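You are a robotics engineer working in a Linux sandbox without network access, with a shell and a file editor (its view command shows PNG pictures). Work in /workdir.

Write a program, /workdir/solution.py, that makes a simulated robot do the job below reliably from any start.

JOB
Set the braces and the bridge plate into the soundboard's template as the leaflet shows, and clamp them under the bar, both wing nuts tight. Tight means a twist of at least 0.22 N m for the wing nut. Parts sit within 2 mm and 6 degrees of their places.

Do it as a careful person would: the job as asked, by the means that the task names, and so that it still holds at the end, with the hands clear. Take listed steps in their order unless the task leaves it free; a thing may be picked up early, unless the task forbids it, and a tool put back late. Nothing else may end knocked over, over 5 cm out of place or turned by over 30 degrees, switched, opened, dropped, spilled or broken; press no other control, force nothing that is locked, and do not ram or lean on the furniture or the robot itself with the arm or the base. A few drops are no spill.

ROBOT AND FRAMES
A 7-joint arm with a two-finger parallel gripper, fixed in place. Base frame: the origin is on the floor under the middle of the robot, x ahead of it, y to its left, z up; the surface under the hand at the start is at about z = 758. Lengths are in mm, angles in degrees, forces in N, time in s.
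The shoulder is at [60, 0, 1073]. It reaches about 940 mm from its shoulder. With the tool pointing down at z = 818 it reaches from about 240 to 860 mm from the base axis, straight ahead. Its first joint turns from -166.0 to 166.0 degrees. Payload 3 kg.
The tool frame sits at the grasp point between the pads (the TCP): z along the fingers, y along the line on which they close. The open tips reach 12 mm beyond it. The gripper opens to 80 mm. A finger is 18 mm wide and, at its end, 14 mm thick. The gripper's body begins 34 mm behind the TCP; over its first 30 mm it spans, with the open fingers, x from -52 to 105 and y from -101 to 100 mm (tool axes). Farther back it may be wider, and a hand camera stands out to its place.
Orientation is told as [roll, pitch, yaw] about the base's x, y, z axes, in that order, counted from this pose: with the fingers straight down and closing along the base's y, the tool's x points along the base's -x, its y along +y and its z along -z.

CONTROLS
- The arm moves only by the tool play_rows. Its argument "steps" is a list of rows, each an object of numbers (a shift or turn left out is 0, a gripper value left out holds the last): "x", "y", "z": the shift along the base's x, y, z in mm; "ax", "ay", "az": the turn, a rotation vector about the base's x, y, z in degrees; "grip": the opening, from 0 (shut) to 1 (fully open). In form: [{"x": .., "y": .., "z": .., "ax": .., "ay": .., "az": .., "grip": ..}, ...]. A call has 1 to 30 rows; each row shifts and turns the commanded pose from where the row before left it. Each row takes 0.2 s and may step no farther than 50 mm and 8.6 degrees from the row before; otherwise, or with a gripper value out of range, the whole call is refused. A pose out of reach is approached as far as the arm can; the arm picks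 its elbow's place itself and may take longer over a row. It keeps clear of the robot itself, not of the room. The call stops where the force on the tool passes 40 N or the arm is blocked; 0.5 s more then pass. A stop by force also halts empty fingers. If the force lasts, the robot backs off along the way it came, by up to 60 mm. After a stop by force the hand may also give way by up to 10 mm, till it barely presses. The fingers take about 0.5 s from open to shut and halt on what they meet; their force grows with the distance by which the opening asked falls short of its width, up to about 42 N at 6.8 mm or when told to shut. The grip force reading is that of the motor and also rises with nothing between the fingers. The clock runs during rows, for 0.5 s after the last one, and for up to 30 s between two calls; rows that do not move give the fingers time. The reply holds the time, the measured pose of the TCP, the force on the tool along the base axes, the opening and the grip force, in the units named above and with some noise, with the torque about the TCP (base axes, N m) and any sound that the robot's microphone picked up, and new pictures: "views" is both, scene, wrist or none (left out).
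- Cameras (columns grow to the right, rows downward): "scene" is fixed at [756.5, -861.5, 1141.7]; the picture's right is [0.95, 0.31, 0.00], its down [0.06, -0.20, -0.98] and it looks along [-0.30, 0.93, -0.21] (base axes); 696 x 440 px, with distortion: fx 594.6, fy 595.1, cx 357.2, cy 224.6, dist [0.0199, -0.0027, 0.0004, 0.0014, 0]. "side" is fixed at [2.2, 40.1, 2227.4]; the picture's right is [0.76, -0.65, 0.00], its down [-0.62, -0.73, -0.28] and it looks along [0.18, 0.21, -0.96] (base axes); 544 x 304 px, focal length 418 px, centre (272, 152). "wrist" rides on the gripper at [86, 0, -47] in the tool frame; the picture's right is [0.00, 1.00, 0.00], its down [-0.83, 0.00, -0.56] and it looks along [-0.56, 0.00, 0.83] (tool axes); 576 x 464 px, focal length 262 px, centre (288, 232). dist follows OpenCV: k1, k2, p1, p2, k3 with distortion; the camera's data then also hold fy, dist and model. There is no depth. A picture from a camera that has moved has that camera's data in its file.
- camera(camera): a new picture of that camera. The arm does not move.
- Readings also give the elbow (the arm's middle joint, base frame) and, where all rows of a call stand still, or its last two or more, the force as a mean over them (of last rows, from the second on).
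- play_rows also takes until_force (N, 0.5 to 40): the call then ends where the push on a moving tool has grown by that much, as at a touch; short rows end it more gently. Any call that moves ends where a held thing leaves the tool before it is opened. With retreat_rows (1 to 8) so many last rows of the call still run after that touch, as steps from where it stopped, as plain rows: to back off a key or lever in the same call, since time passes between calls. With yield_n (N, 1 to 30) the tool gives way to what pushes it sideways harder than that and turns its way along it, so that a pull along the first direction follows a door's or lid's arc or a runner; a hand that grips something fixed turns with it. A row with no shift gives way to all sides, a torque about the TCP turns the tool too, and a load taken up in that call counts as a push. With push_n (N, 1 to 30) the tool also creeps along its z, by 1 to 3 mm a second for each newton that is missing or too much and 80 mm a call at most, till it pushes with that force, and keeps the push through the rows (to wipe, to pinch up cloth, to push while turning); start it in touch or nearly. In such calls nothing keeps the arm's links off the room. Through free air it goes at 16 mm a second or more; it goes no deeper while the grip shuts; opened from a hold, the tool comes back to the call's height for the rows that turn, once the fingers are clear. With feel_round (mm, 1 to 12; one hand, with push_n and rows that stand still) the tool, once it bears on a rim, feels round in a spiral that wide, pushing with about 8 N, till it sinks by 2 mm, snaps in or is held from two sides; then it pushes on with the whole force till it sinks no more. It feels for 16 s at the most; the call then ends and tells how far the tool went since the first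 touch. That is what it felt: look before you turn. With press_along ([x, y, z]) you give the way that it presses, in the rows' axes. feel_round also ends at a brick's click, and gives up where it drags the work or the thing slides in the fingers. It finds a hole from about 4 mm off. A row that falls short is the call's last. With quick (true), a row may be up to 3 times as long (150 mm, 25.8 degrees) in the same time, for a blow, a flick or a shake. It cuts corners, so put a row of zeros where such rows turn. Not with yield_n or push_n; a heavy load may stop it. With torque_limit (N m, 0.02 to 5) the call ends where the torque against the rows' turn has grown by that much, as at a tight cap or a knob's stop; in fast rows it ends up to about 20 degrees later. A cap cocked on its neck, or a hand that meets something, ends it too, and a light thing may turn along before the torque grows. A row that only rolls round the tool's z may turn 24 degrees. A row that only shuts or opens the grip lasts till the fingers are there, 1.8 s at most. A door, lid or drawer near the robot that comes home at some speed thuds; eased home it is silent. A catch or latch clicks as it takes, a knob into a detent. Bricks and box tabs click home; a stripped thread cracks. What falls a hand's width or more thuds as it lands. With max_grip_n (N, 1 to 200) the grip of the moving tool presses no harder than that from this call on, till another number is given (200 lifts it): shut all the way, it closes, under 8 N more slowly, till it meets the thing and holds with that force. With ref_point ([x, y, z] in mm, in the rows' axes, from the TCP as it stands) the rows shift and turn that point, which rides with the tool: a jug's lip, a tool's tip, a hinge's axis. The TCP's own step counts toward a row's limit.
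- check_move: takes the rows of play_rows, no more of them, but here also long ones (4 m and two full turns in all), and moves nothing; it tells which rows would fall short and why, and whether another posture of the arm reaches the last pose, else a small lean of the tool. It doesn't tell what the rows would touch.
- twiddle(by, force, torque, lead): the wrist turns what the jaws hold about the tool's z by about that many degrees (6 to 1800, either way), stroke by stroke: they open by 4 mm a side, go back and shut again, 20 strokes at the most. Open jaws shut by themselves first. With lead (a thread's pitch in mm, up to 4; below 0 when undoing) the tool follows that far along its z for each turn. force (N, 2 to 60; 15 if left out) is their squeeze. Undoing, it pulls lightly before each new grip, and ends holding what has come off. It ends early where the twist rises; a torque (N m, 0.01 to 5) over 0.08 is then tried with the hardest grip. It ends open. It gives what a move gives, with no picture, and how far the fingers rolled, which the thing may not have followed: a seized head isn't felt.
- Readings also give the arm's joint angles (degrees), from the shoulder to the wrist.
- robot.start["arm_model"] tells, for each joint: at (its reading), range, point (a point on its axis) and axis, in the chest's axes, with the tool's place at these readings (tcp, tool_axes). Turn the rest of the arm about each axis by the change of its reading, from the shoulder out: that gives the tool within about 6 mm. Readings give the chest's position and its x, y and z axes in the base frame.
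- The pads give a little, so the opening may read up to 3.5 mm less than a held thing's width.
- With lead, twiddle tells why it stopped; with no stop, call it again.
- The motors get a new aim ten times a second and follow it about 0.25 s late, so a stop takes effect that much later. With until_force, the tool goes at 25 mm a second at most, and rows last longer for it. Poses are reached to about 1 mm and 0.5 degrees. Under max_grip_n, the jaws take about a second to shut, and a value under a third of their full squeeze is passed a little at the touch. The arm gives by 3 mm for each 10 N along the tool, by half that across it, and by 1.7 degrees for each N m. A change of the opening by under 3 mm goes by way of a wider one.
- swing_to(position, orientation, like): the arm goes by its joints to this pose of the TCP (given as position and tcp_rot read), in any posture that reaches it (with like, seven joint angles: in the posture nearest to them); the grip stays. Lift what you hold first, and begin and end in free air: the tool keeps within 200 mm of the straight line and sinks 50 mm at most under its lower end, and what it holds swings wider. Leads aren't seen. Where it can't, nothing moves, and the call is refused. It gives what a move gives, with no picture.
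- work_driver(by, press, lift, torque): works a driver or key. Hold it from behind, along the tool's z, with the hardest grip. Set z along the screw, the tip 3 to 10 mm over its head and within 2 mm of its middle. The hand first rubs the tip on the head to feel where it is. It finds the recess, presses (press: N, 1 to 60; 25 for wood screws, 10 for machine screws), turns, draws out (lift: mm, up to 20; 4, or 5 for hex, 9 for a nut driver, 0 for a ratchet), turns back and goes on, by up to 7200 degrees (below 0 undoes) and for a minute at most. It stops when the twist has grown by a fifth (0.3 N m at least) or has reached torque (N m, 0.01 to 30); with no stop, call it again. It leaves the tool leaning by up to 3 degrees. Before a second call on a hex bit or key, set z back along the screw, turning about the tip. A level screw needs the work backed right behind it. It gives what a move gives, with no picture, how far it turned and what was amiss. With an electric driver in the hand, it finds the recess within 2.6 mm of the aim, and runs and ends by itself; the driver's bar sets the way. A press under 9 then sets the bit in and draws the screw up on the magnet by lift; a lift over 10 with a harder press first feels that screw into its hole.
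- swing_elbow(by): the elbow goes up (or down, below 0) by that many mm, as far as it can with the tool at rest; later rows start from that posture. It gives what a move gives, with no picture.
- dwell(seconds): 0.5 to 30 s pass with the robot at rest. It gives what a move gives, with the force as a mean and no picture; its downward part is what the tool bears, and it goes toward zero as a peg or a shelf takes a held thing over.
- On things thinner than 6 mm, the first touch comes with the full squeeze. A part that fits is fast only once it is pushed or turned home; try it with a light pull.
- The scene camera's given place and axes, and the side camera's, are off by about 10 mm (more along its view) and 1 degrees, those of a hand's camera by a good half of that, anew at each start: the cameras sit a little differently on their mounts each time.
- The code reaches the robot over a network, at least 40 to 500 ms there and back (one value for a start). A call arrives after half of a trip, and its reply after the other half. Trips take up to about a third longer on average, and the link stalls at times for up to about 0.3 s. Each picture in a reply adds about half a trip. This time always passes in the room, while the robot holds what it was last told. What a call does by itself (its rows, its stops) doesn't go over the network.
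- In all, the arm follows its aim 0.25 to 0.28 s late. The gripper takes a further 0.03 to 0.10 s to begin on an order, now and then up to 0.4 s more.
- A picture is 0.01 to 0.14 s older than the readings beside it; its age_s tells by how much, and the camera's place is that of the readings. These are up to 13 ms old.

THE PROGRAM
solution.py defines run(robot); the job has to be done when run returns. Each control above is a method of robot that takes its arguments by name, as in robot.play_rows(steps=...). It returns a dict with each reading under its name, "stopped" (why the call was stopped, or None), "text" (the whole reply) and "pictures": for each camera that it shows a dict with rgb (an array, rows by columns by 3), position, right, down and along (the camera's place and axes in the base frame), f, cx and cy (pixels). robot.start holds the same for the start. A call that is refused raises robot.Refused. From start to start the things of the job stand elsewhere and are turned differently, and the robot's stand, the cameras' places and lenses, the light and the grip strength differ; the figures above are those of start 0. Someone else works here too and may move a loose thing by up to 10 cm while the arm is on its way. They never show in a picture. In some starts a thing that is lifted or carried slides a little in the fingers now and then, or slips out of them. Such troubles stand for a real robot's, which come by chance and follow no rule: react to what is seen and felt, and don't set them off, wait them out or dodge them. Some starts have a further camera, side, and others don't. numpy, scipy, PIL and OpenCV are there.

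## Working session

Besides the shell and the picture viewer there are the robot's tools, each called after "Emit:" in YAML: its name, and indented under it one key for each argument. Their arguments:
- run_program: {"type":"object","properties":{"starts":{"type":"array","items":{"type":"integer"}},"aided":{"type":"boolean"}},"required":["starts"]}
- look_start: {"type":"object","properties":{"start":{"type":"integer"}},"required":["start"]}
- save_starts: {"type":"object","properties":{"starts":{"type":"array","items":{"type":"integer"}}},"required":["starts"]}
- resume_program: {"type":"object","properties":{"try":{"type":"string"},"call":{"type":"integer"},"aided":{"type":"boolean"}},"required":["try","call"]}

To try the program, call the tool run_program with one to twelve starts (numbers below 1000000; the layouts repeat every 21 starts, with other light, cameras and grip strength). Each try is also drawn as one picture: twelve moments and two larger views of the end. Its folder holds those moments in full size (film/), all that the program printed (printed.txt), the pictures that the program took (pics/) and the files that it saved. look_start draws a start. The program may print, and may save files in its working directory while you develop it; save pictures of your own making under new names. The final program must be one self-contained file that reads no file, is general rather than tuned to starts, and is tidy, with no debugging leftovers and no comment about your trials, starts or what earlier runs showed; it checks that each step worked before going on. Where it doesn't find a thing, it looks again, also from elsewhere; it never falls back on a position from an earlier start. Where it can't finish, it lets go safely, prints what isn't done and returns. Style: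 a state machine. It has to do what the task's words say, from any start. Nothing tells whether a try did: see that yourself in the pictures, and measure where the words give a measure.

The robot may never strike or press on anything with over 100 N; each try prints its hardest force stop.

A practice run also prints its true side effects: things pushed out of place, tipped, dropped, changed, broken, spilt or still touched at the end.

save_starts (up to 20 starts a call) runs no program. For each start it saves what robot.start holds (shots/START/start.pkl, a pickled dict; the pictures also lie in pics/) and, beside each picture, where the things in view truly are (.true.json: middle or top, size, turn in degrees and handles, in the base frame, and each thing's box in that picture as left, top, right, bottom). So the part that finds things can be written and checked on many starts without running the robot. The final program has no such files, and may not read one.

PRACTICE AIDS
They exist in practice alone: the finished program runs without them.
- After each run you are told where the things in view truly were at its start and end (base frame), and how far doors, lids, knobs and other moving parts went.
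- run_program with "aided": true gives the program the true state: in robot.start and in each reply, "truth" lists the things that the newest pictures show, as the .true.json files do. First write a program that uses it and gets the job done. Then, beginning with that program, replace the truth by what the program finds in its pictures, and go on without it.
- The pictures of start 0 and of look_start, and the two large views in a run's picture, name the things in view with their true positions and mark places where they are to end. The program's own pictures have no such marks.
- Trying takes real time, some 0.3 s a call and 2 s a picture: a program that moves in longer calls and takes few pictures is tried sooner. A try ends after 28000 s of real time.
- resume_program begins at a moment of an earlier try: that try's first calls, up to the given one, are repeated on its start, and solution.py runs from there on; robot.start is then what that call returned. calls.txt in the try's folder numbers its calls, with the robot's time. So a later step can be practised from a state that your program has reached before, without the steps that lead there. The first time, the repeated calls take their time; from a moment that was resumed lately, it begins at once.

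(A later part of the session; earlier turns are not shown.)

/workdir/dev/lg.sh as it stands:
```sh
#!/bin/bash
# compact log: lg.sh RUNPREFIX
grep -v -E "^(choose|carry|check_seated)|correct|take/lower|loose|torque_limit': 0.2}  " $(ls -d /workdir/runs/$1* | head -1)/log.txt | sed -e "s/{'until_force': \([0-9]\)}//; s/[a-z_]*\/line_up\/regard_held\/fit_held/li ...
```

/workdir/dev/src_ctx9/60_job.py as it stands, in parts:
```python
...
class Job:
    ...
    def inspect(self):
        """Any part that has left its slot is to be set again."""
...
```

```bash
cd /workdir && python3 dev/health.py 045 | grep -v "to \[.* 170 "; dev/lg.sh 045_start38 | grep -n "" | sed -n '/graft/,$p' | head -90
```

```text
045_start33 {'survey': 2, 'recover': 1} short 0 |j3| 34.3 j7 -135.2 62.7 j6 -0.6
   seated: min support (0.62, 'red-marked') max off (1.22, 'clamp') hover (0.0, 'finger') feels []
    TROUBLE the finger brace is not where it was
045_start38 {'slide_clear': 4, 'search': 16, 'survey': 7, 'recover': 14} short 0 |j3| 38.7 j7 -159.9 69.7 j6 12.5
   seated: min support (0.84, 'red-marked') max off (1.02, 'finger') hover (0.0, 'finger') feels []
    TROUBLE the part has left the hand
    trace bridge plate from [285.53 56.84 90.5 ] to [183.11 58.47 88.8 ] -31 -> [186.43 60. 21.58] [ -5.12 5.74 -30.85] 0.89 pics [14, 15, 16]
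    TROUBLE the bridge plate is not between the fingers
    trace bridge plate from [186.43 60. 21.58] to [186.43 60. 21.58] -31 -> [163.7 47.8 25.33] [ -9.03 -8.58 -64.45] 0.13 pics [18, 19, 20]
    trace bridge plate from [186.43 60. 21.58] to [186.43 60. 21.58] -31 -> [178.39 44.61 53.28] [ -1.79 -18.7 -59.95] 0.15 pics [24, 30, 29]
    trace bridge plate from [196.28 74.6 17.26] to [196.28 74.6 17.26] 136 -> [195.61 75.24 17.15] [ 0.13 -0.05 136.22] 0.82 pics [32, 33, 34]
    TROUBLE the part has left the hand
    trace long tone ba from [-443.62 -13.31 0. ] to [-373.46 12.4 52.23] -106 -> [-411.46 -1.11 -0.23] [ -1.29 0.09 -92.25] 0.94 pics [45, 46, 47]
    TROUBLE the finger brace is not where it was
    TROUBLE the wide shoulder brace is not between the fingers
    TROUBLE the part has left the hand
    trace wide shoulde from [49.23 14.72 90.5 ] to [125.16 0.79 29.5 ] 90 -> [123.19 -0.21 22.7 ] [19.74 -0.12 90.18] LYING 0.92 pics [82, 83, 84]
    trace wide shoulde from [123.19 -0.21 22.7 ] to [119.81 14.4 22.7 ] 90 -> [123.16 0.7 22.62] [20.25 -0.12 89.96] LYING 0.86 pics [86, 87, 88]
    TROUBLE the hand has no room at the wide shoulder brace
    trace wide shoulde from [123.19 -0.21 22.7 ] to [119.81 14.4 22.7 ] 90 -> [123.45 0.49 22.65] [19.06 -0.01 89.94] LYING 0.89 pics [98, 97, 92]
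    trace wide shoulde from [123.61 0.37 22.8 ] to [123.61 0.37 22.8 ] 90 -> [123.3 0.4 22.66] [20.03 -0.06 90.01] LYING 0.92 pics [100, 101, 102]
    TROUBLE the hand has no room at the wide shoulder brace
    trace wide shoulde from [123.61 0.37 22.8 ] to [123.61 0.37 22.8 ] 90 -> [123.23 0.47 22.55] [20.19 -0.13 90.03] LYING 0.92 pics [103, 104, 105]
    TROUBLE the hand has no room at the wide shoulder brace
    trace wide shoulde from [123.61 0.37 22.8 ] to [123.61 0.37 22.8 ] 90 -> [123.27 0.31 22.94] [19.79 0.02 89.98] LYING 0.92 pics [115, 114, 116]
    trace wide shoulde from [123.27 0.31 22.94] to [123.27 0.31 22.94] 90 -> [123.21 0.26 22.64] [19.82 -0.11 90.04] LYING 0.92 pics [117, 118, 119]
    trace wide shoulde from [123.21 0.26 22.64] to [119.88 -14.37 22.64] 90 -> [123.33 -0.26 22.28] [19.88 -0.17 90.05] LYING 0.92 pics [121, 122, 123]
    TROUBLE the top of the wide shoulder brace is not felt
    trace wide shoulde from [123.33 -0.26 22.28] to [119.98 14.36 22.28] 90 -> [123.33 -0.19 22.55] [19.83 -0.1 89.98] LYING 0.92 pics [125, 126, 127]
    trace wide shoulde from [123.33 -0.19 22.55] to [120. 14.44 22.55] 90 -> [123.45 0.54 22.47] [19.76 -0.12 89.99] LYING 0.92 pics [129, 130, 131]
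    TROUBLE the hand has no room at the wide shoulder brace
    trace wide shoulde from [123.33 -0.19 22.55] to [120. 14.44 22.55] 90 -> [123.59 0.42 22.67] [18.93 -0.2 90.02] LYING 0.9 pics [141, 140, 135]
    trace wide shoulde from [123.74 0.36 22.43] to [123.74 0.36 22.43] 90 -> [123.42 0.5 22.62] [19.79 -0.15 90. ] LYING 0.92 pics [143, 144, 145]
    TROUBLE the hand has no room at the wide shoulder brace
    trace wide shoulde from [123.74 0.36 22.43] to [123.74 0.36 22.43] 90 -> [123.46 0.61 22.47] [19.84 -0.16 89.98] LYING 0.92 pics [146, 147, 148]
    TROUBLE the hand has no room at the wide shoulder brace
    trace wide shoulde from [123.74 0.36 22.43] to [123.74 0.36 22.43] 90 -> [123.7 0.45 22.39] [19.04 0.07 90.02] LYING 0.86 pics [158, 157, 159]
    trace wide shoulde from [123.64 0.57 22. ] to [123.64 0.57 22. ] 90 -> [123.52 0.56 22.62] [19.69 -0.11 90. ] LYING 0.92 pics [160, 161, 162]
    TROUBLE the hand has no room at the wide shoulder brace
    trace wide shoulde from [123.64 0.57 22. ] to [123.64 0.57 22. ] 90 -> [123.55 0.66 22.46] [19.7 -0.14 90.01] LYING 0.92 pics [163, 164, 165]
    TROUBLE the hand has no room at the wide shoulder brace
045_start41 {'slide_clear': 3, 'search': 3} short 0 |j3| 37.0 j7 -145.1 73.2 j6 10.1
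   seated: min support (0.56, 'clamp') max off (0.84, 'short') hover (0.37, 'blue-marked') feels []
    trace blue-marked from [-277.12 -12.02 0. ] to [-283.38 -25.65 0. ] 91 -> [-283.1 -22.98 -0.55] [-0.25 -0.05 91.09] 0.91 pics [20, 21, 22]
    trace short tone b from [306.82 116.32 0. ] to [311.09 101.94 0. ] 17 -> [310.66 101.05 -0.52] [ 0.78 0.14 16.48] 0.92 pics [30, 31, 32]
    trace wing nut from [248.88 -95.1 0. ] to [ 260.9 -104.08 0. ] 68 -> [ 259.04 -103.91 -0.08] [ 0.65 -0.16 67.57] 0.74 pics [63, 64, 65]
133:take flat neck graft t 666.2 pic 78
134: fit take/hover flat neck gr [-0.07 -0.18 0. 0. 0. 0.08] 0.87 pics [78]
135: play take/come_down/lower [-0.46 -0.52 0.32 0. 0.28 -0.03] F [0.35 0.21 1. ] gap 29.4
136: play take/grip {'max_grip_n': 200} [-0.6 -0.52 0.32 0. 0.28 -0.03] F [-0.05 0.01 0.16] gap 16.8
137:seat flat neck graft t 684.4 pic 79
138: play seat/push_in/lower in row 5: TOUCH [ 0.4 0.67 3.3 0.01 0.08 -0.34] F [-0.42 -0.28 0.1 ] gap 16.8
139: play seat/push_in/press {'push_n': 8, 'press_along': [0, 0, -1], 'feel_round': 3} in row 2: SANK [ 0.48 -1.38 -1.2 0.61 0.18 0.17] F [-1.38 -0.56 7.33] gap 16.8
140: fit check_seated flat neck gr [-0.43 -0.64 -0.5 0.31 -0.08 0.01] 0.93 pics [79, 80]
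141: part [-365.97 -82.52 0. ] -89 grasp (([ 0. , 0. , 22.7]), 0, ([0., 0.]), 24, (2.5)) 
142:take wide shoulder brace t 705.0 pic 81
143: fit take/hover wide shoulde [ 0.11 -0.54 0. 0. 0. 0.05] 0.65 pics [81]
144: play take/come_down/lower [-0.79 0.26 1.58 -0.16 -0.22 -0.18] F [-0.07 -0.35 -0.3 ] gap 23.8
145: play take/grip {'max_grip_n': 200} [-0.51 0.12 0.14 0.13 0.19 -0.18] F [ 0.08 -0.32 0.33] gap 10.6
146:seat wide shoulder brace t 738.6 pic 82
147: TROUBLE the wide shoulder brace is not between the fingers
148:recover wide shoulder brace t 738.6 pic 82
149: EXC recover/clear_hand/rise the part has left the hand at [125.12 0.49 52.44] gap 0.0 t 739.5 stopped in row 1: the held thing left the tool; the commanded pose is now t
150: TROUBLE the part has left the hand
151:recover wide shoulder brace t 739.5 pic 82
152:search wide shoulder brace t 741.4 pic 82
153: trace wide shoulde from [49.23 14.72 90.5 ] to [125.16 0.79 29.5 ] 90 -> [123.19 -0.21 22.7 ] [19.74 -0.12 90.18] LYING 0.92 pics [82, 83, 84]
154: fit search wide shoulde [ 0.91 -1.91 -4.84 2.06 -0.41 0.21] 0.16 pics [82, 83, 84]
155: part [123.19 -0.21 22.7 ] 90 grasp None slide (0.0, 0.0, ([0., 0.]), ([-3.38, 14.61])) cpu 3
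156:slide_clear wide shoulder brace t 750.6 pic 85
157: fit slide_clear/hover wide shoulde [-0.01 -0.08 0. 0. 0. -0.03] 0.85 pics [85]
158: play slide_clear/lower in row 8: TOUCH [-1.45 -0.7 6.5 0.13 0.05 0.11] F [-0.43 0.56 0.9 ] gap 0.0
159: play slide_clear/press {'push_n': 7, 'press_along': [0, 0, -1]} [ 0.21 0.21 -0.8 -0. 0. 0.1 ] F [-1.2 -0.67 5.91] gap 0.0
160: play slide_clear/press {'push_n': 7, 'press_along': [0, 0, -1]} [ 0.16 -0.83 0.1 -0.1 -0. -0. ] F [-0.49 -3.32 7.3 ] gap 0.0
161:search wide shoulder brace t 770.7 pic 86
162: trace wide shoulde from [123.19 -0.21 22.7 ] to [119.81 14.4 22.7 ] 90 -> [123.16 0.7 22.62] [20.25 -0.12 89.96] LYING 0.86 pics [86, 87, 88]
163: fit search wide shoulde [ 0.44 -3.28 1.71 -13.67 0.1 0.01] 0.2 pics [86, 87, 88]
164: TROUBLE the hand has no room at the wide shoulder brace
165:recover wide shoulder brace t 779.7 pic 89
166:survey wide shoulder brace t 788.8 pic 89
167: trace wide shoulde from [123.19 -0.21 22.7 ] to [119.81 14.4 22.7 ] 90 -> [123.45 0.49 22.65] [19.06 -0.01 89.94] LYING 0.89 pics [98, 97, 92]
168: trace wide shoulde from [ 581.58 -149.55 0. ] to [ 581.58 -149.55 0. ] 170 -> [ 636.81 -121.16 -1.12] [ 3.4 -0.06 -149.46] ON BACK 0.02 pics [90, 91, 89]
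169: trace wide shoulde from [589.01 -77.7 0. ] to [589.01 -77.7 0. ] 170 -> [651.39 -79.84 2.9 ] [-1.25 1.87 3.13] 0.21 pics [91, 90, 89]
170: trace wide shoulde from [588.86 -27.7 0. ] to [588.86 -27.7 0. ] 170 -> [659.57 -31.3 -1.86] [-12.21 0.56 0.6 ] 0.28 pics [91, 90, 89]
171: trace wide shoulde from [596.39 60.91 0. ] to [596.39 60.91 0. ] 170 -> [649.83 89.46 1.22] [ -24.74 -2.9 -179.18] 0.39 pics [91, 90, 92]
172: trace wide shoulde from [-230. -130. 24.] to [-130. -10. 24.] 170 -> [-218.43 -61.32 18.3 ] [-10.98 -1.84 90.32] 0.17 pics [96, 95, 97]
173: trace wide shoulde from [-230. 10. 24.] to [-130. 130. 24.] 170 -> [-198.39 55.63 31.77] [-5.83 8.5 99.83] 0.12 pics [96, 97, 95]
174: trace wide shoulde from [-110. -130. 24.] to [-10. -10. 24.] 170 -> [12.55 2.78 39.81] [-11.91 -0.11 135.22] ON BACK 0.21 pics [97, 96, 98]
175: trace wide shoulde from [-110. 10. 24.] to [-10. 130. 24.] 170 -> [-27.15 29.21 34.35] [ -9.61 1.11 134.87] LYING 0.29 pics [97, 96, 95]
176: trace wide shoulde from [ 10. -130. 24.] to [110. -10. 24.] 170 -> [123.61 0.37 22.8 ] [19.31 -0.05 89.96] LYING 0.9 pics [98, 97, 96]
177: trace wide shoulde from [10. 10. 24.] to [110. 130. 24.] 170 -> [123.45 0.49 22.65] [19.06 -0.01 89.94] LYING 0.89 pics [97, 98, 92]
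178: trace wide shoulde from [ 130. -130. 24.] to [230. -10. 24.] 170 -> [123.45 0.49 22.65] [19.06 -0.01 89.94] LYING 0.89 pics [98, 92, 97]
179: trace wide shoulde from [130. 10. 24.] to [230. 130. 24.] 170 -> [123.45 0.49 22.65] [19.06 -0.01 89.94] LYING 0.89 pics [92, 98, 97]
180:search wide shoulder brace t 833.1 pic 100
181: trace wide shoulde from [123.61 0.37 22.8 ] to [123.61 0.37 22.8 ] 90 -> [123.3 0.4 22.66] [20.03 -0.06 90.01] LYING 0.92 pics [100, 101, 102]
182: fit search wide shoulde [ -0.01 -3.63 1.43 -14.16 -1.04 0.81] 0.15 pics [100, 101, 102]
183: TROUBLE the hand has no room at the wide shoulder brace
184:recover wide shoulder brace t 872.6 pic 103
185:search wide shoulder brace t 881.7 pic 103
186: trace wide shoulde from [123.61 0.37 22.8 ] to [123.61 0.37 22.8 ] 90 -> [123.23 0.47 22.55] [20.19 -0.13 90.03] LYING 0.92 pics [103, 104, 105]
187: fit search wide shoulde [-0.01 -1.86 -0.14 -6.49 -0.58 0.93] 0.18 pics [103, 104, 105]
188: TROUBLE the hand has no room at the wide shoulder brace
189:recover wide shoulder brace t 890.9 pic 106
190:survey wide shoulder brace t 899.4 pic 106
191: trace wide shoulde from [123.61 0.37 22.8 ] to [123.61 0.37 22.8 ] 90 -> [123.27 0.31 22.94] [19.79 0.02 89.98] LYING 0.92 pics [115, 114, 116]
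192: trace wide shoulde from [ 581.18 -149.51 0. ] to [ 581.18 -149.51 0. ] 170 -> [628.38 -93.68 2.26] [ 0.03 -0.07 53.54] 0.03 pics [107, 108, 106]
193: trace wide shoulde from [588.62 -78.71 0. ] to [588.62 -78.71 0. ] 170 -> [648.69 -77.47 -0.57] [-33.81 -1.69 179.58] LYING 0.32 pics [107, 108, 106]
194: trace wide shoulde from [588.5 -29.58 0. ] to [588.5 -29.58 0. ] 170 -> [657.3 -28.58 1.2 ] [-2.98 1.62 -0.22] 0.35 pics [108, 107, 109]
195: trace wide shoulde from [596.36 61.11 0. ] to [596.36 61.11 0. ] 170 -> [651.47 88.37 3.21] [ -24.14 -1.16 -179.85] 0.24 pics [108, 107, 109]
196: trace wide shoulde from [-230. -130. 24.] to [-130. -10. 24.] 170 -> [-218.13 -64.19 14.24] [-8.72 0.15 90.14] ON BACK 0.44 pics [113, 110, 112]
197: trace wide shoulde from [-230. 10. 24.] to [-130. 130. 24.] 170 -> [-103.95 9.96 32.12] [ -0.96 -12.18 105.69] LYING 0.24 pics [113, 112, 110]
198: trace wide shoulde from [-110. -130. 24.] to [-10. -10. 24.] 170 -> [ 9.83 -25.69 34.76] [-3.59 -3.2 42.91] LYING 0.2 pics [113, 116, 115]
199: trace wide shoulde from [-110. 10. 24.] to [-10. 130. 24.] 170 -> [-49.49 52.33 28.17] [ 7.89 -5.55 134. ] ON BACK 0.24 pics [114, 113, 112]
200: trace wide shoulde from [ 10. -130. 24.] to [110. -10. 24.] 170 -> [123.27 0.31 22.94] [19.79 0.02 89.97] LYING 0.92 pics [115, 114, 116]
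201: trace wide shoulde from [10. 10. 24.] to [110. 130. 24.] 170 -> [123.29 0.17 22.84] [19.51 -0.08 90.01] LYING 0.89 pics [114, 115, 113]
202: trace wide shoulde from [ 130. -130. 24.] to [230. -10. 24.] 170 -> [123.33 0.37 22.55] [19.76 -0.12 90. ] LYING 0.91 pics [115, 114, 106]
203: trace wide shoulde from [130. 10. 24.] to [230. 130. 24.] 170 -> [123.23 0.56 23.39] [19.78 0.14 89.98] LYING 0.87 pics [115, 109, 108]
204:search wide shoulder brace t 940.7 pic 117
205: trace wide shoulde from [123.27 0.31 22.94] to [123.27 0.31 22.94] 90 -> [123.21 0.26 22.64] [19.82 -0.11 90.04] LYING 0.92 pics [117, 118, 119]
206: fit search wide shoulde [ 0.07 -2.46 1.46 -10.11 -2.64 1.13] 0.15 pics [117, 118, 119]
207: part [123.21 0.26 22.64] 90 grasp None slide (0.0, 0.0, ([0., 0.]), ([ -3.33, -14.63])) cpu 3
208:slide_clear wide shoulder brace t 979.8 pic 120
209: fit slide_clear/hover wide shoulde [ 0.24 0.21 -0. 0. -0. -0.04] 0.83 pics [120]
210: play slide_clear/lower in row 6: TOUCH [-0.04 1.2 6.3 0.05 0.15 0.15] F [-0.42 -1.42 0.4 ] gap 0.0
211: play slide_clear/press {'push_n': 7, 'press_along': [0, 0, -1]} [ 0.07 0.07 -0.2 0. 0. 0. ] F [ 0.02 -2.43 6.41] gap 0.0
212: play slide_clear/press {'push_n': 7, 'press_along': [0, 0, -1]} [-1.02 1.89 -0.7 0.4 0. 0. ] F [-0.29 3.25 5.4 ] gap 0.0
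213:search wide shoulder brace t 999.4 pic 121
214: trace wide shoulde from [123.21 0.26 22.64] to [119.88 -14.37 22.64] 90 -> [123.33 -0.26 22.28] [19.88 -0.17 90.05] LYING 0.92 pics [121, 122, 123]
215: fit search wide shoulde [-0.35 -1.38 -0.58 -4.75 -1.07 0.78] 0.19 pics [121, 122, 123]
216: part [123.33 -0.26 22.28] 90 grasp None slide (0.0, 0.0, ([0., 0.]), ([-3.35, 14.62])) cpu 2
217:slide_clear wide shoulder brace t 1008.4 pic 124
218: fit slide_clear/hover wide shoulde [-0.07 0.03 -0. 0. -0. 0.09] 0.83 pics [124]
219: play slide_clear/lower in row 7: TOUCH [-1.03 0.8 7.58 -0. 0.14 0.16] F [0.42 0.99 0. ] gap 0.0
220: TROUBLE the top of the wide shoulder brace is not felt
221:recover wide shoulder brace t 1023.8 pic 125
222:search wide shoulder brace t 1025.9 pic 125
```

View /workdir/runs/045_start38/film.png

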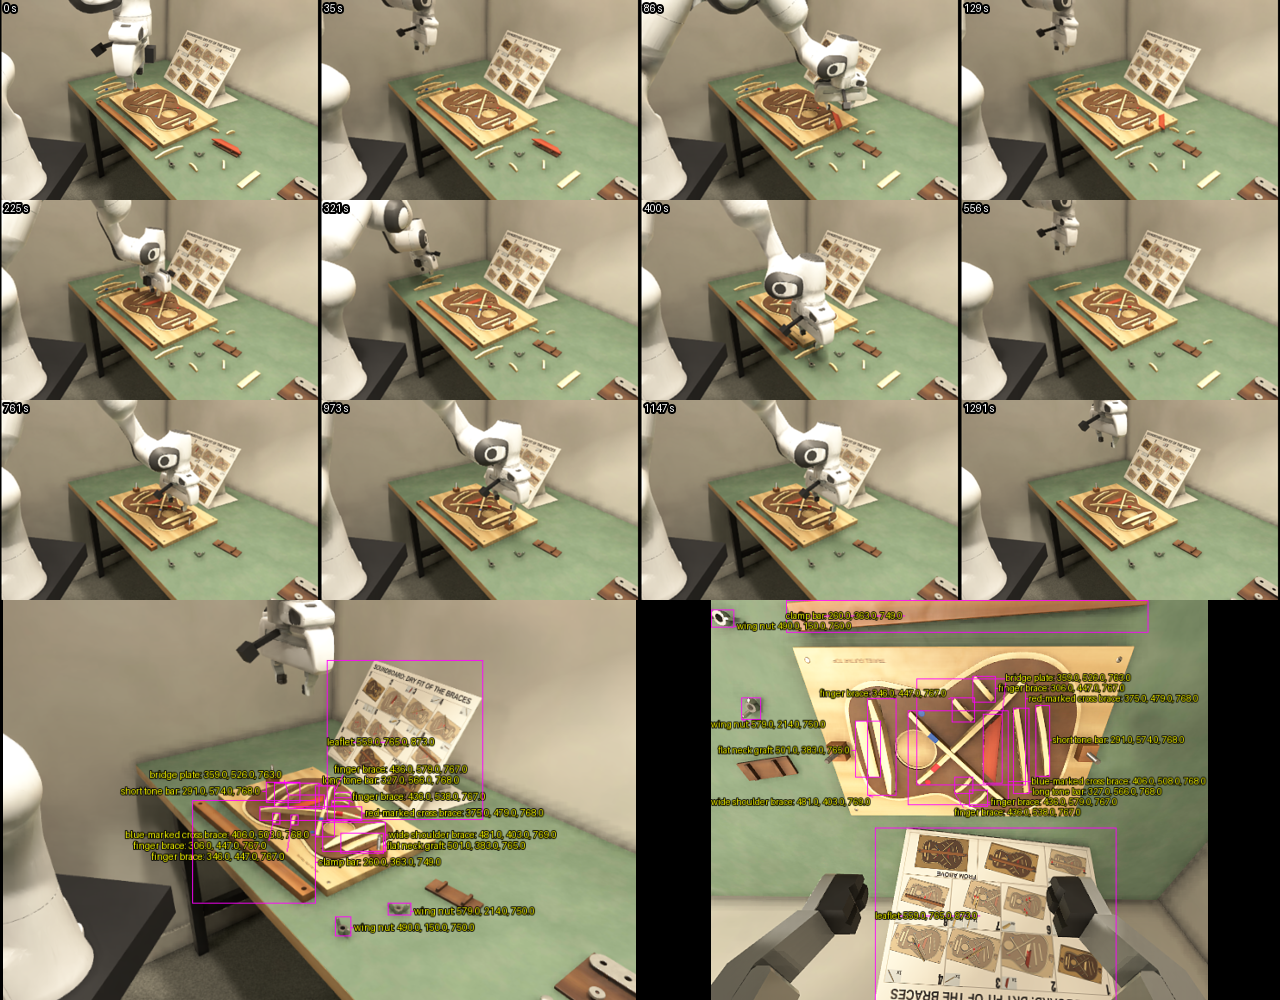

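```bash
cd /workdir && cat dev/src/35_trace.py; cat dev/load.py; cd dev && python3 show3.py 2 045_start38:82 045_start38:85 045_start38:15 045_start38:19
```

```text
# ---------------------------------------------------------------------------- a strayed part

EDGE_BINS = 12
ANYHOW = (2, 2, 2, 3, 2, 3)
# Poses tried, their spreads in mm, the blur in pixels, and how many are kept.
SEARCH_ROUNDS = [(30000, (2, 5, 10, 20), 3, 100), (6000, (1, 2, 5), 2, 20), (3000, (0.5, 1), 1.5, 6)]


def edge_distances(view):
    """Distances to the nearest edge, as one picture for each direction, one below the other."""
    smooth = cv2.GaussianBlur(view.lab * np.float32((1, 2, 2)), (0, 0), 0.8)
    across, down = (cv2.Sobel(smooth, cv2.CV_32F, *order) for order in ((1, 0), (0, 1)))
    channel = (across ** 2 + down ** 2).argmax(2)[..., None]
    across, down = (np.take_along_axis(slope, channel, 2)[..., 0] for slope in (across, down))
    edges = cv2.Canny(across.astype(np.int16), down.astype(np.int16), 10, 20, L2gradient=True) > 0
    direction = np.degrees(np.arctan2(across, -down))
    askew = [np.abs(wrap(2 * direction - 360 * k / EDGE_BINS)) > 36 for k in range(EDGE_BINS)]
    return np.concatenate([cv2.distanceTransform(np.uint8(~edges | mask), cv2.DIST_L2, 5) for mask in askew])


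def settle(kind, places, terrain):
    """The poses in which a part would rest on the terrain at some places (x, y, yaw)."""
    along = np.linspace(3 - kind.length / 2, kind.length / 2 - 3, max(kind.length // 6, 9))
    axes = np.c_[np.cos(np.radians(places[:, 2])), np.sin(np.radians(places[:, 2]))]
    ground = sample(terrain, places[:, None, :2] + along[:, None] * axes[:, None] - MAP_ORIGIN)
    slopes = np.linspace(-1, 1, 21) * np.abs(np.linspace(-1, 1, 21)) * min(0.6, 40 / kind.length)
    heights = np.array([(ground - slope * along).max(1) + abs(slope) for slope in slopes])
    pitch = -np.degrees(np.arctan(slopes[heights.argmin(0)]))
    poses = np.tile(np.eye(4), (len(places), 1, 1))
    poses[:, :3, :3] = Rotation.from_euler('yz', np.c_[pitch, places[:, 2]], degrees=True).as_matrix()
    poses[:, :3, 3] = np.c_[places[:, :2], heights.min(0)]
    return poses


def can_rest(thing, terrain):
    """Whether a thing is fairly level, below the studs' tops and no deeper than a slot allows."""
    points = thing.underside
    sunk = np.median(sample(terrain, points[:, :2] - MAP_ORIGIN) - points[:, 2])
    return thing.pose[2, 2] > 0.7 and thing.pose[2, 3] < STUD_TOP + 4 and sunk < 5.5


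def edge_merit(kind, poses, views, distances, blur):
    """How near the rim of a part's top comes to edges in the views, for many poses."""
    points, tangents, _, _ = outline(Thing(kind, np.eye(4)), (0, 0, 1e4))
    sides = [np.flatnonzero(side) for side in four_sides(kind, points, tangents)]
    shares = []
    for side in (side[::len(side) // 6 + 1] for side in sides):
        rim, ahead = (np.swapaxes(poses[:, :3, :3] @ local.T + poses[:, :3, 3:], 1, 2)
                      for local in (points[side], points[side] + tangents[side]))
        near, seen = 0.1, 1
        for view, distance in zip(views, distances):
            pixels = view.project(rim)
            shown = sample(view.open_area, pixels)
            right, down = np.moveaxis(view.project(ahead) - pixels, -1, 0)
            pixels[..., 1] += np.round(np.arctan2(down, right) / np.pi * EDGE_BINS) % EDGE_BINS * len(view.rgb)
            near += np.sum(shown / (1 + (sample(distance, pixels) / blur) ** 2), axis=1)
            seen += shown.sum(1)
        shares.append(near / seen)
    return np.sqrt(shares[0] * shares[1]) * shares[2] * shares[3]


def trace(kind, trail, views, terrain):
    """Searches round a trail of poses for a part at rest. Returns it and its support."""
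    chance = np.random.default_rng(0)
    ground = cv2.dilate(terrain, np.ones((7, 7)))
    distances = [edge_distances(view) for view in views]
    step = np.array([1, 1, 115 / kind.length])
    found = []
    for posture in postures(kind):
        places = np.array([(*place[:2, 3], bearing(place[:3, 0]) + flip) for place in trail
                           for flip in ((0, 180) if posture.toppled_from else (0,))])
        for count, spreads, blur, keep in SEARCH_ROUNDS:
            scatter = chance.normal(size=(count, 3)) * chance.choice(spreads, (count, 1))
            places = chance.choice(places, count) + scatter * step
            poses = settle(posture, places, ground)
            order = np.argsort(-edge_merit(posture, poses, views, distances, blur))
            distinct = np.unique(np.round(places[order] / (6 * step)), axis=0, return_index=True)[1]
            best = order[np.sort(distinct)[:keep]]
            places, poses = places[best], poses[best]
        found += [fit(Thing(posture, place), views, ANYHOW, (5, 3, 2, 1.5)) for place in poses]
    found = [(thing, support * min(2 * filling(thing, views), 1) * can_rest(thing, terrain))
             for thing, support in found]
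    thing, support = max(found, key=lambda pair: pair[1] * (pair[0].pose[2, 2] ** 4 if kind is NUT else 1))
    if thing.kind.mark:
        ways = [thing, Thing(kind, thing.pose @ pose(yaw=180))]
        thing = max(ways, key=lambda way: mark_strength(way, views))
    return thing, support


def mark_strength(thing, views):
    """How strongly a cross brace shows the colour of its mark at the mark's place."""
    pixels = [sample(view.log_rgb, view.project(core(thing)[1])) for view in views]
    red, green, blue = np.concatenate(pixels).mean(0)
    return red - green if thing.kind.mark == 'red' else blue - red


import sys,glob,pickle,json,numpy as np,cv2
sys.path.insert(0,'/workdir/dev')
from tile import tile
import sol
from sol import *
def load(s):
    d=pickle.load(open(glob.glob(f'/workdir/runs/00[89]_start{s}/survey.pkl')[0],'rb'))
    views=[View(sh,g,NOMINAL_MOUNT,d['board'],d['mount']) for sh,g,j in d['shots']]
    return d,views
def truth(s,board):
    out={}
    for f in glob.glob(f'/workdir/shots/{s}/pics/*.true.json'):
        for t in json.load(open(f))['things']:
            out[(t['name'],tuple(t['centre']))]=t
    res=[]
    for t in out.values():
        p=inv(board)@pose(*t['centre'],t['yaw'])
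        res.append((t['name'],p[:3,3],bearing(p[:3,0]),t['size']))
    return res
def bgr(v): return v.rgb[...,::-1].copy()
KN={k.name:k for k in (RED,BLUE,SHOULDER,LONG_BAR,SHORT_BAR,GRAFT,FINGER,PLATE,CLAMP,NUT)}
KN.update({k.name+'~'*i:p for k in list(KN.values()) for i,p in enumerate(postures(k))})
def crop(v,thing,Z=5,reach=1.5,area=None,size=500,extra=()):
    px=np.clip(v.project(np.concatenate(thing.corners)),0,[576,464]); c=(px.min(0)+px.max(0))/2
    Z=min(Z,size/(np.ptp(px,axis=0).max()+16))
    M=np.array([[Z,0,size/2-Z*c[0]],[0,Z,size/2-Z*c[1]]])
    im=cv2.warpAffine(bgr(v),M,(size,size),flags=cv2.INTER_CUBIC)
    pts,_,_,n,f,st=match_outline(thing,v,reach)
    P=lambda p:tuple(np.round((M@[*p,1])*16).astype(int).tolist())
    for p,q,s_,nn in zip(v.project(apply(thing.pose,pts)),f,st,n):
        ok=s_>4 and abs((p-q)@nn)<0.9
        cv2.circle(im,P(p),24,(255,255,0) if ok else (255,0,255),-1,cv2.LINE_AA,4)
        if s_>4: cv2.line(im,P(p),P(q),(0,0,255),1,cv2.LINE_AA,4)
    return im
def tthing(s,d,name,i=0):
    n,p,y,size=[t for t in truth(s,d['board']) if t[0]==name][i]
    k=KN[n]; return Thing(k,pose(*p[:2],14 if k is PLATE else 0,y+(90 if k is PLATE else 0)))
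def bench(s):
    B=Bench.__new__(Bench); B.fixed,B.clutter,B.surface,B.region,th,sh=pickle.load(open(f'/tmp/bench{s}.pkl','rb'))
    B.loose=[Thing(KN[n],p) for n,p in th]; B.seated=[]; B.rests=[Thing(REST,raised(x.pose,-14)) for x in B.loose if x.kind is PLATE]; B.clutter&=~footprint([c for t in B.rests for c in t.corners],16)
    return B,sh
class Run:
    def __init__(self,name):
        self.dir=sorted(glob.glob(f'/workdir/runs/{name}*'),key=len)[0]; self.d=pickle.load(open(self.dir+'/log.pkl','rb')); self.fits=[f for f in self.d['fits'] if f[0]!='bench']; self.benches=[f for f in self.d['fits'] if f[0]=='bench']
    def view(self,i):
        shot,gap,state=self.d['shots'][i]; shot=dict(shot); shot['rgb']=cv2.imdecode(shot['rgb'],1)
        v=View(shot,gap,self.d.get('stated',NOMINAL_MOUNT),self.d['board'],self.d['mount']); v.index=i; return v
    def fit_at(self,pic): return [f for f in self.fits if pic in f[5]][-1]
def wire(v,things,col=(0,255,255)):
    im=bgr(v)
    for t in things:
        for so,c in zip(t.kind.solids,t.corners):
            px=v.project(c)
            for a,b,_,_ in so.edges: cv2.line(im,tuple((np.clip(px[a],-9e3,9e3)*8).astype(int).tolist()),tuple((np.clip(px[b],-9e3,9e3)*8).astype(int).tolist()),col,1,cv2.LINE_AA,3)
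    return im
```

View /workdir/dev/t.png

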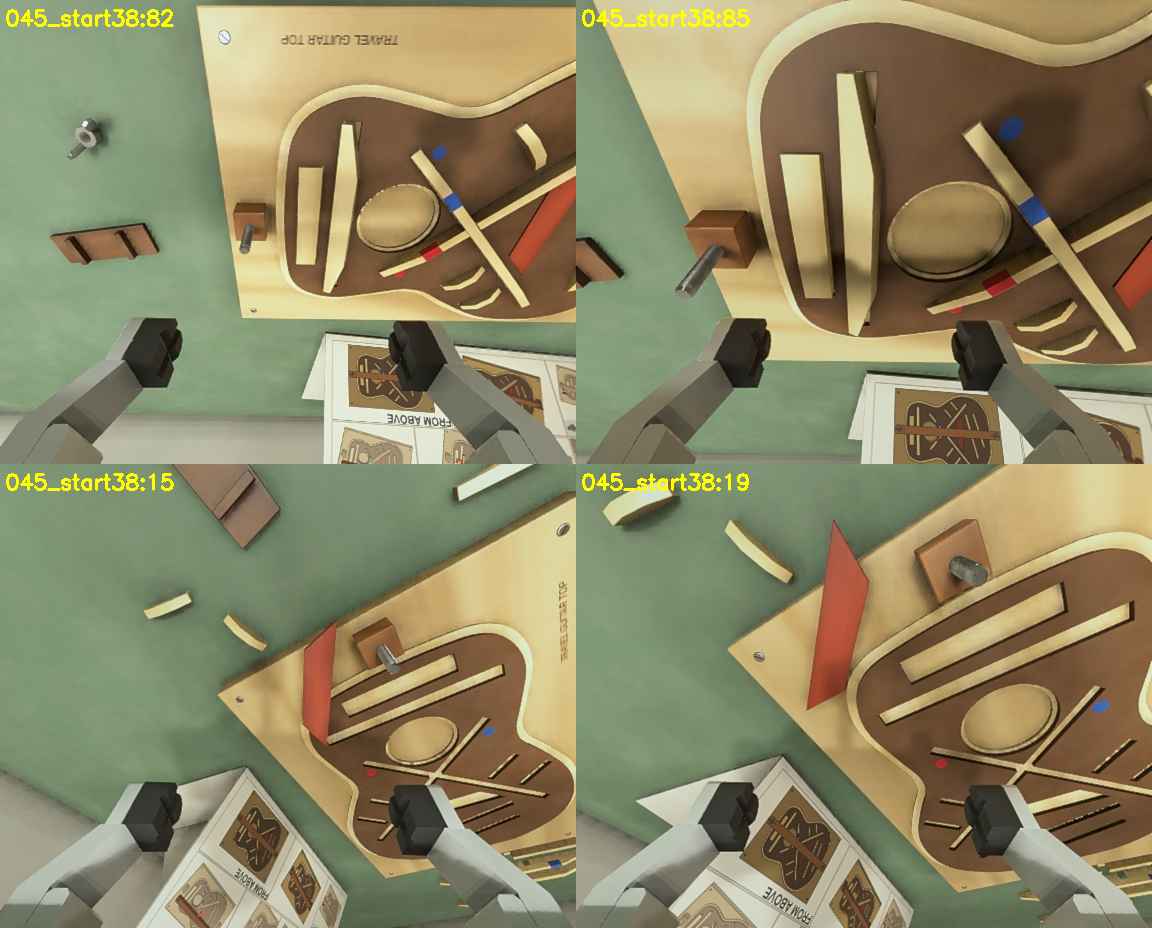

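```bash
cd /workdir
python3 - <<'E'
import sys; sys.path.insert(0,'dev')
from ed import *
import inspect; print(inspect.getsource(sub)); print(inspect.getsource(between))
E
grep -n "stance" dev/src/*.py | grep -v "^dev/src/40\|^dev/src/60"
```

```text
def sub(f,a,b):
    f='/workdir/dev/src/'+f; s=open(f).read(); assert s.count(a)==1,(f,s.count(a),a); open(f,'w').write(s.replace(a,b))

def between(f,a,z,b):
    """replace from the start of a up to (not including) z"""
    f='/workdir/dev/src/'+f; s=open(f).read(); i=s.index(a); j=s.index(z,i+1) if z else len(s); open(f,'w').write(s[:i]+b+s[j:])

dev/src/10_model.py:269:    def stance(self):
dev/src/35_trace.py:9:def edge_distances(view):
dev/src/35_trace.py:10:    """Distances to the nearest edge, as one picture for each direction, one below the other."""
dev/src/35_trace.py:18:    return np.concatenate([cv2.distanceTransform(np.uint8(~edges | mask), cv2.DIST_L2, 5) for mask in askew])
dev/src/35_trace.py:42:def edge_merit(kind, poses, views, distances, blur):
dev/src/35_trace.py:51:        for view, distance in zip(views, distances):
dev/src/35_trace.py:56:            near += np.sum(shown / (1 + (sample(distance, pixels) / blur) ** 2), axis=1)
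dev/src/35_trace.py:66:    distances = [edge_distances(view) for view in views]
dev/src/35_trace.py:76:            order = np.argsort(-edge_merit(posture, poses, views, distances, blur))
```

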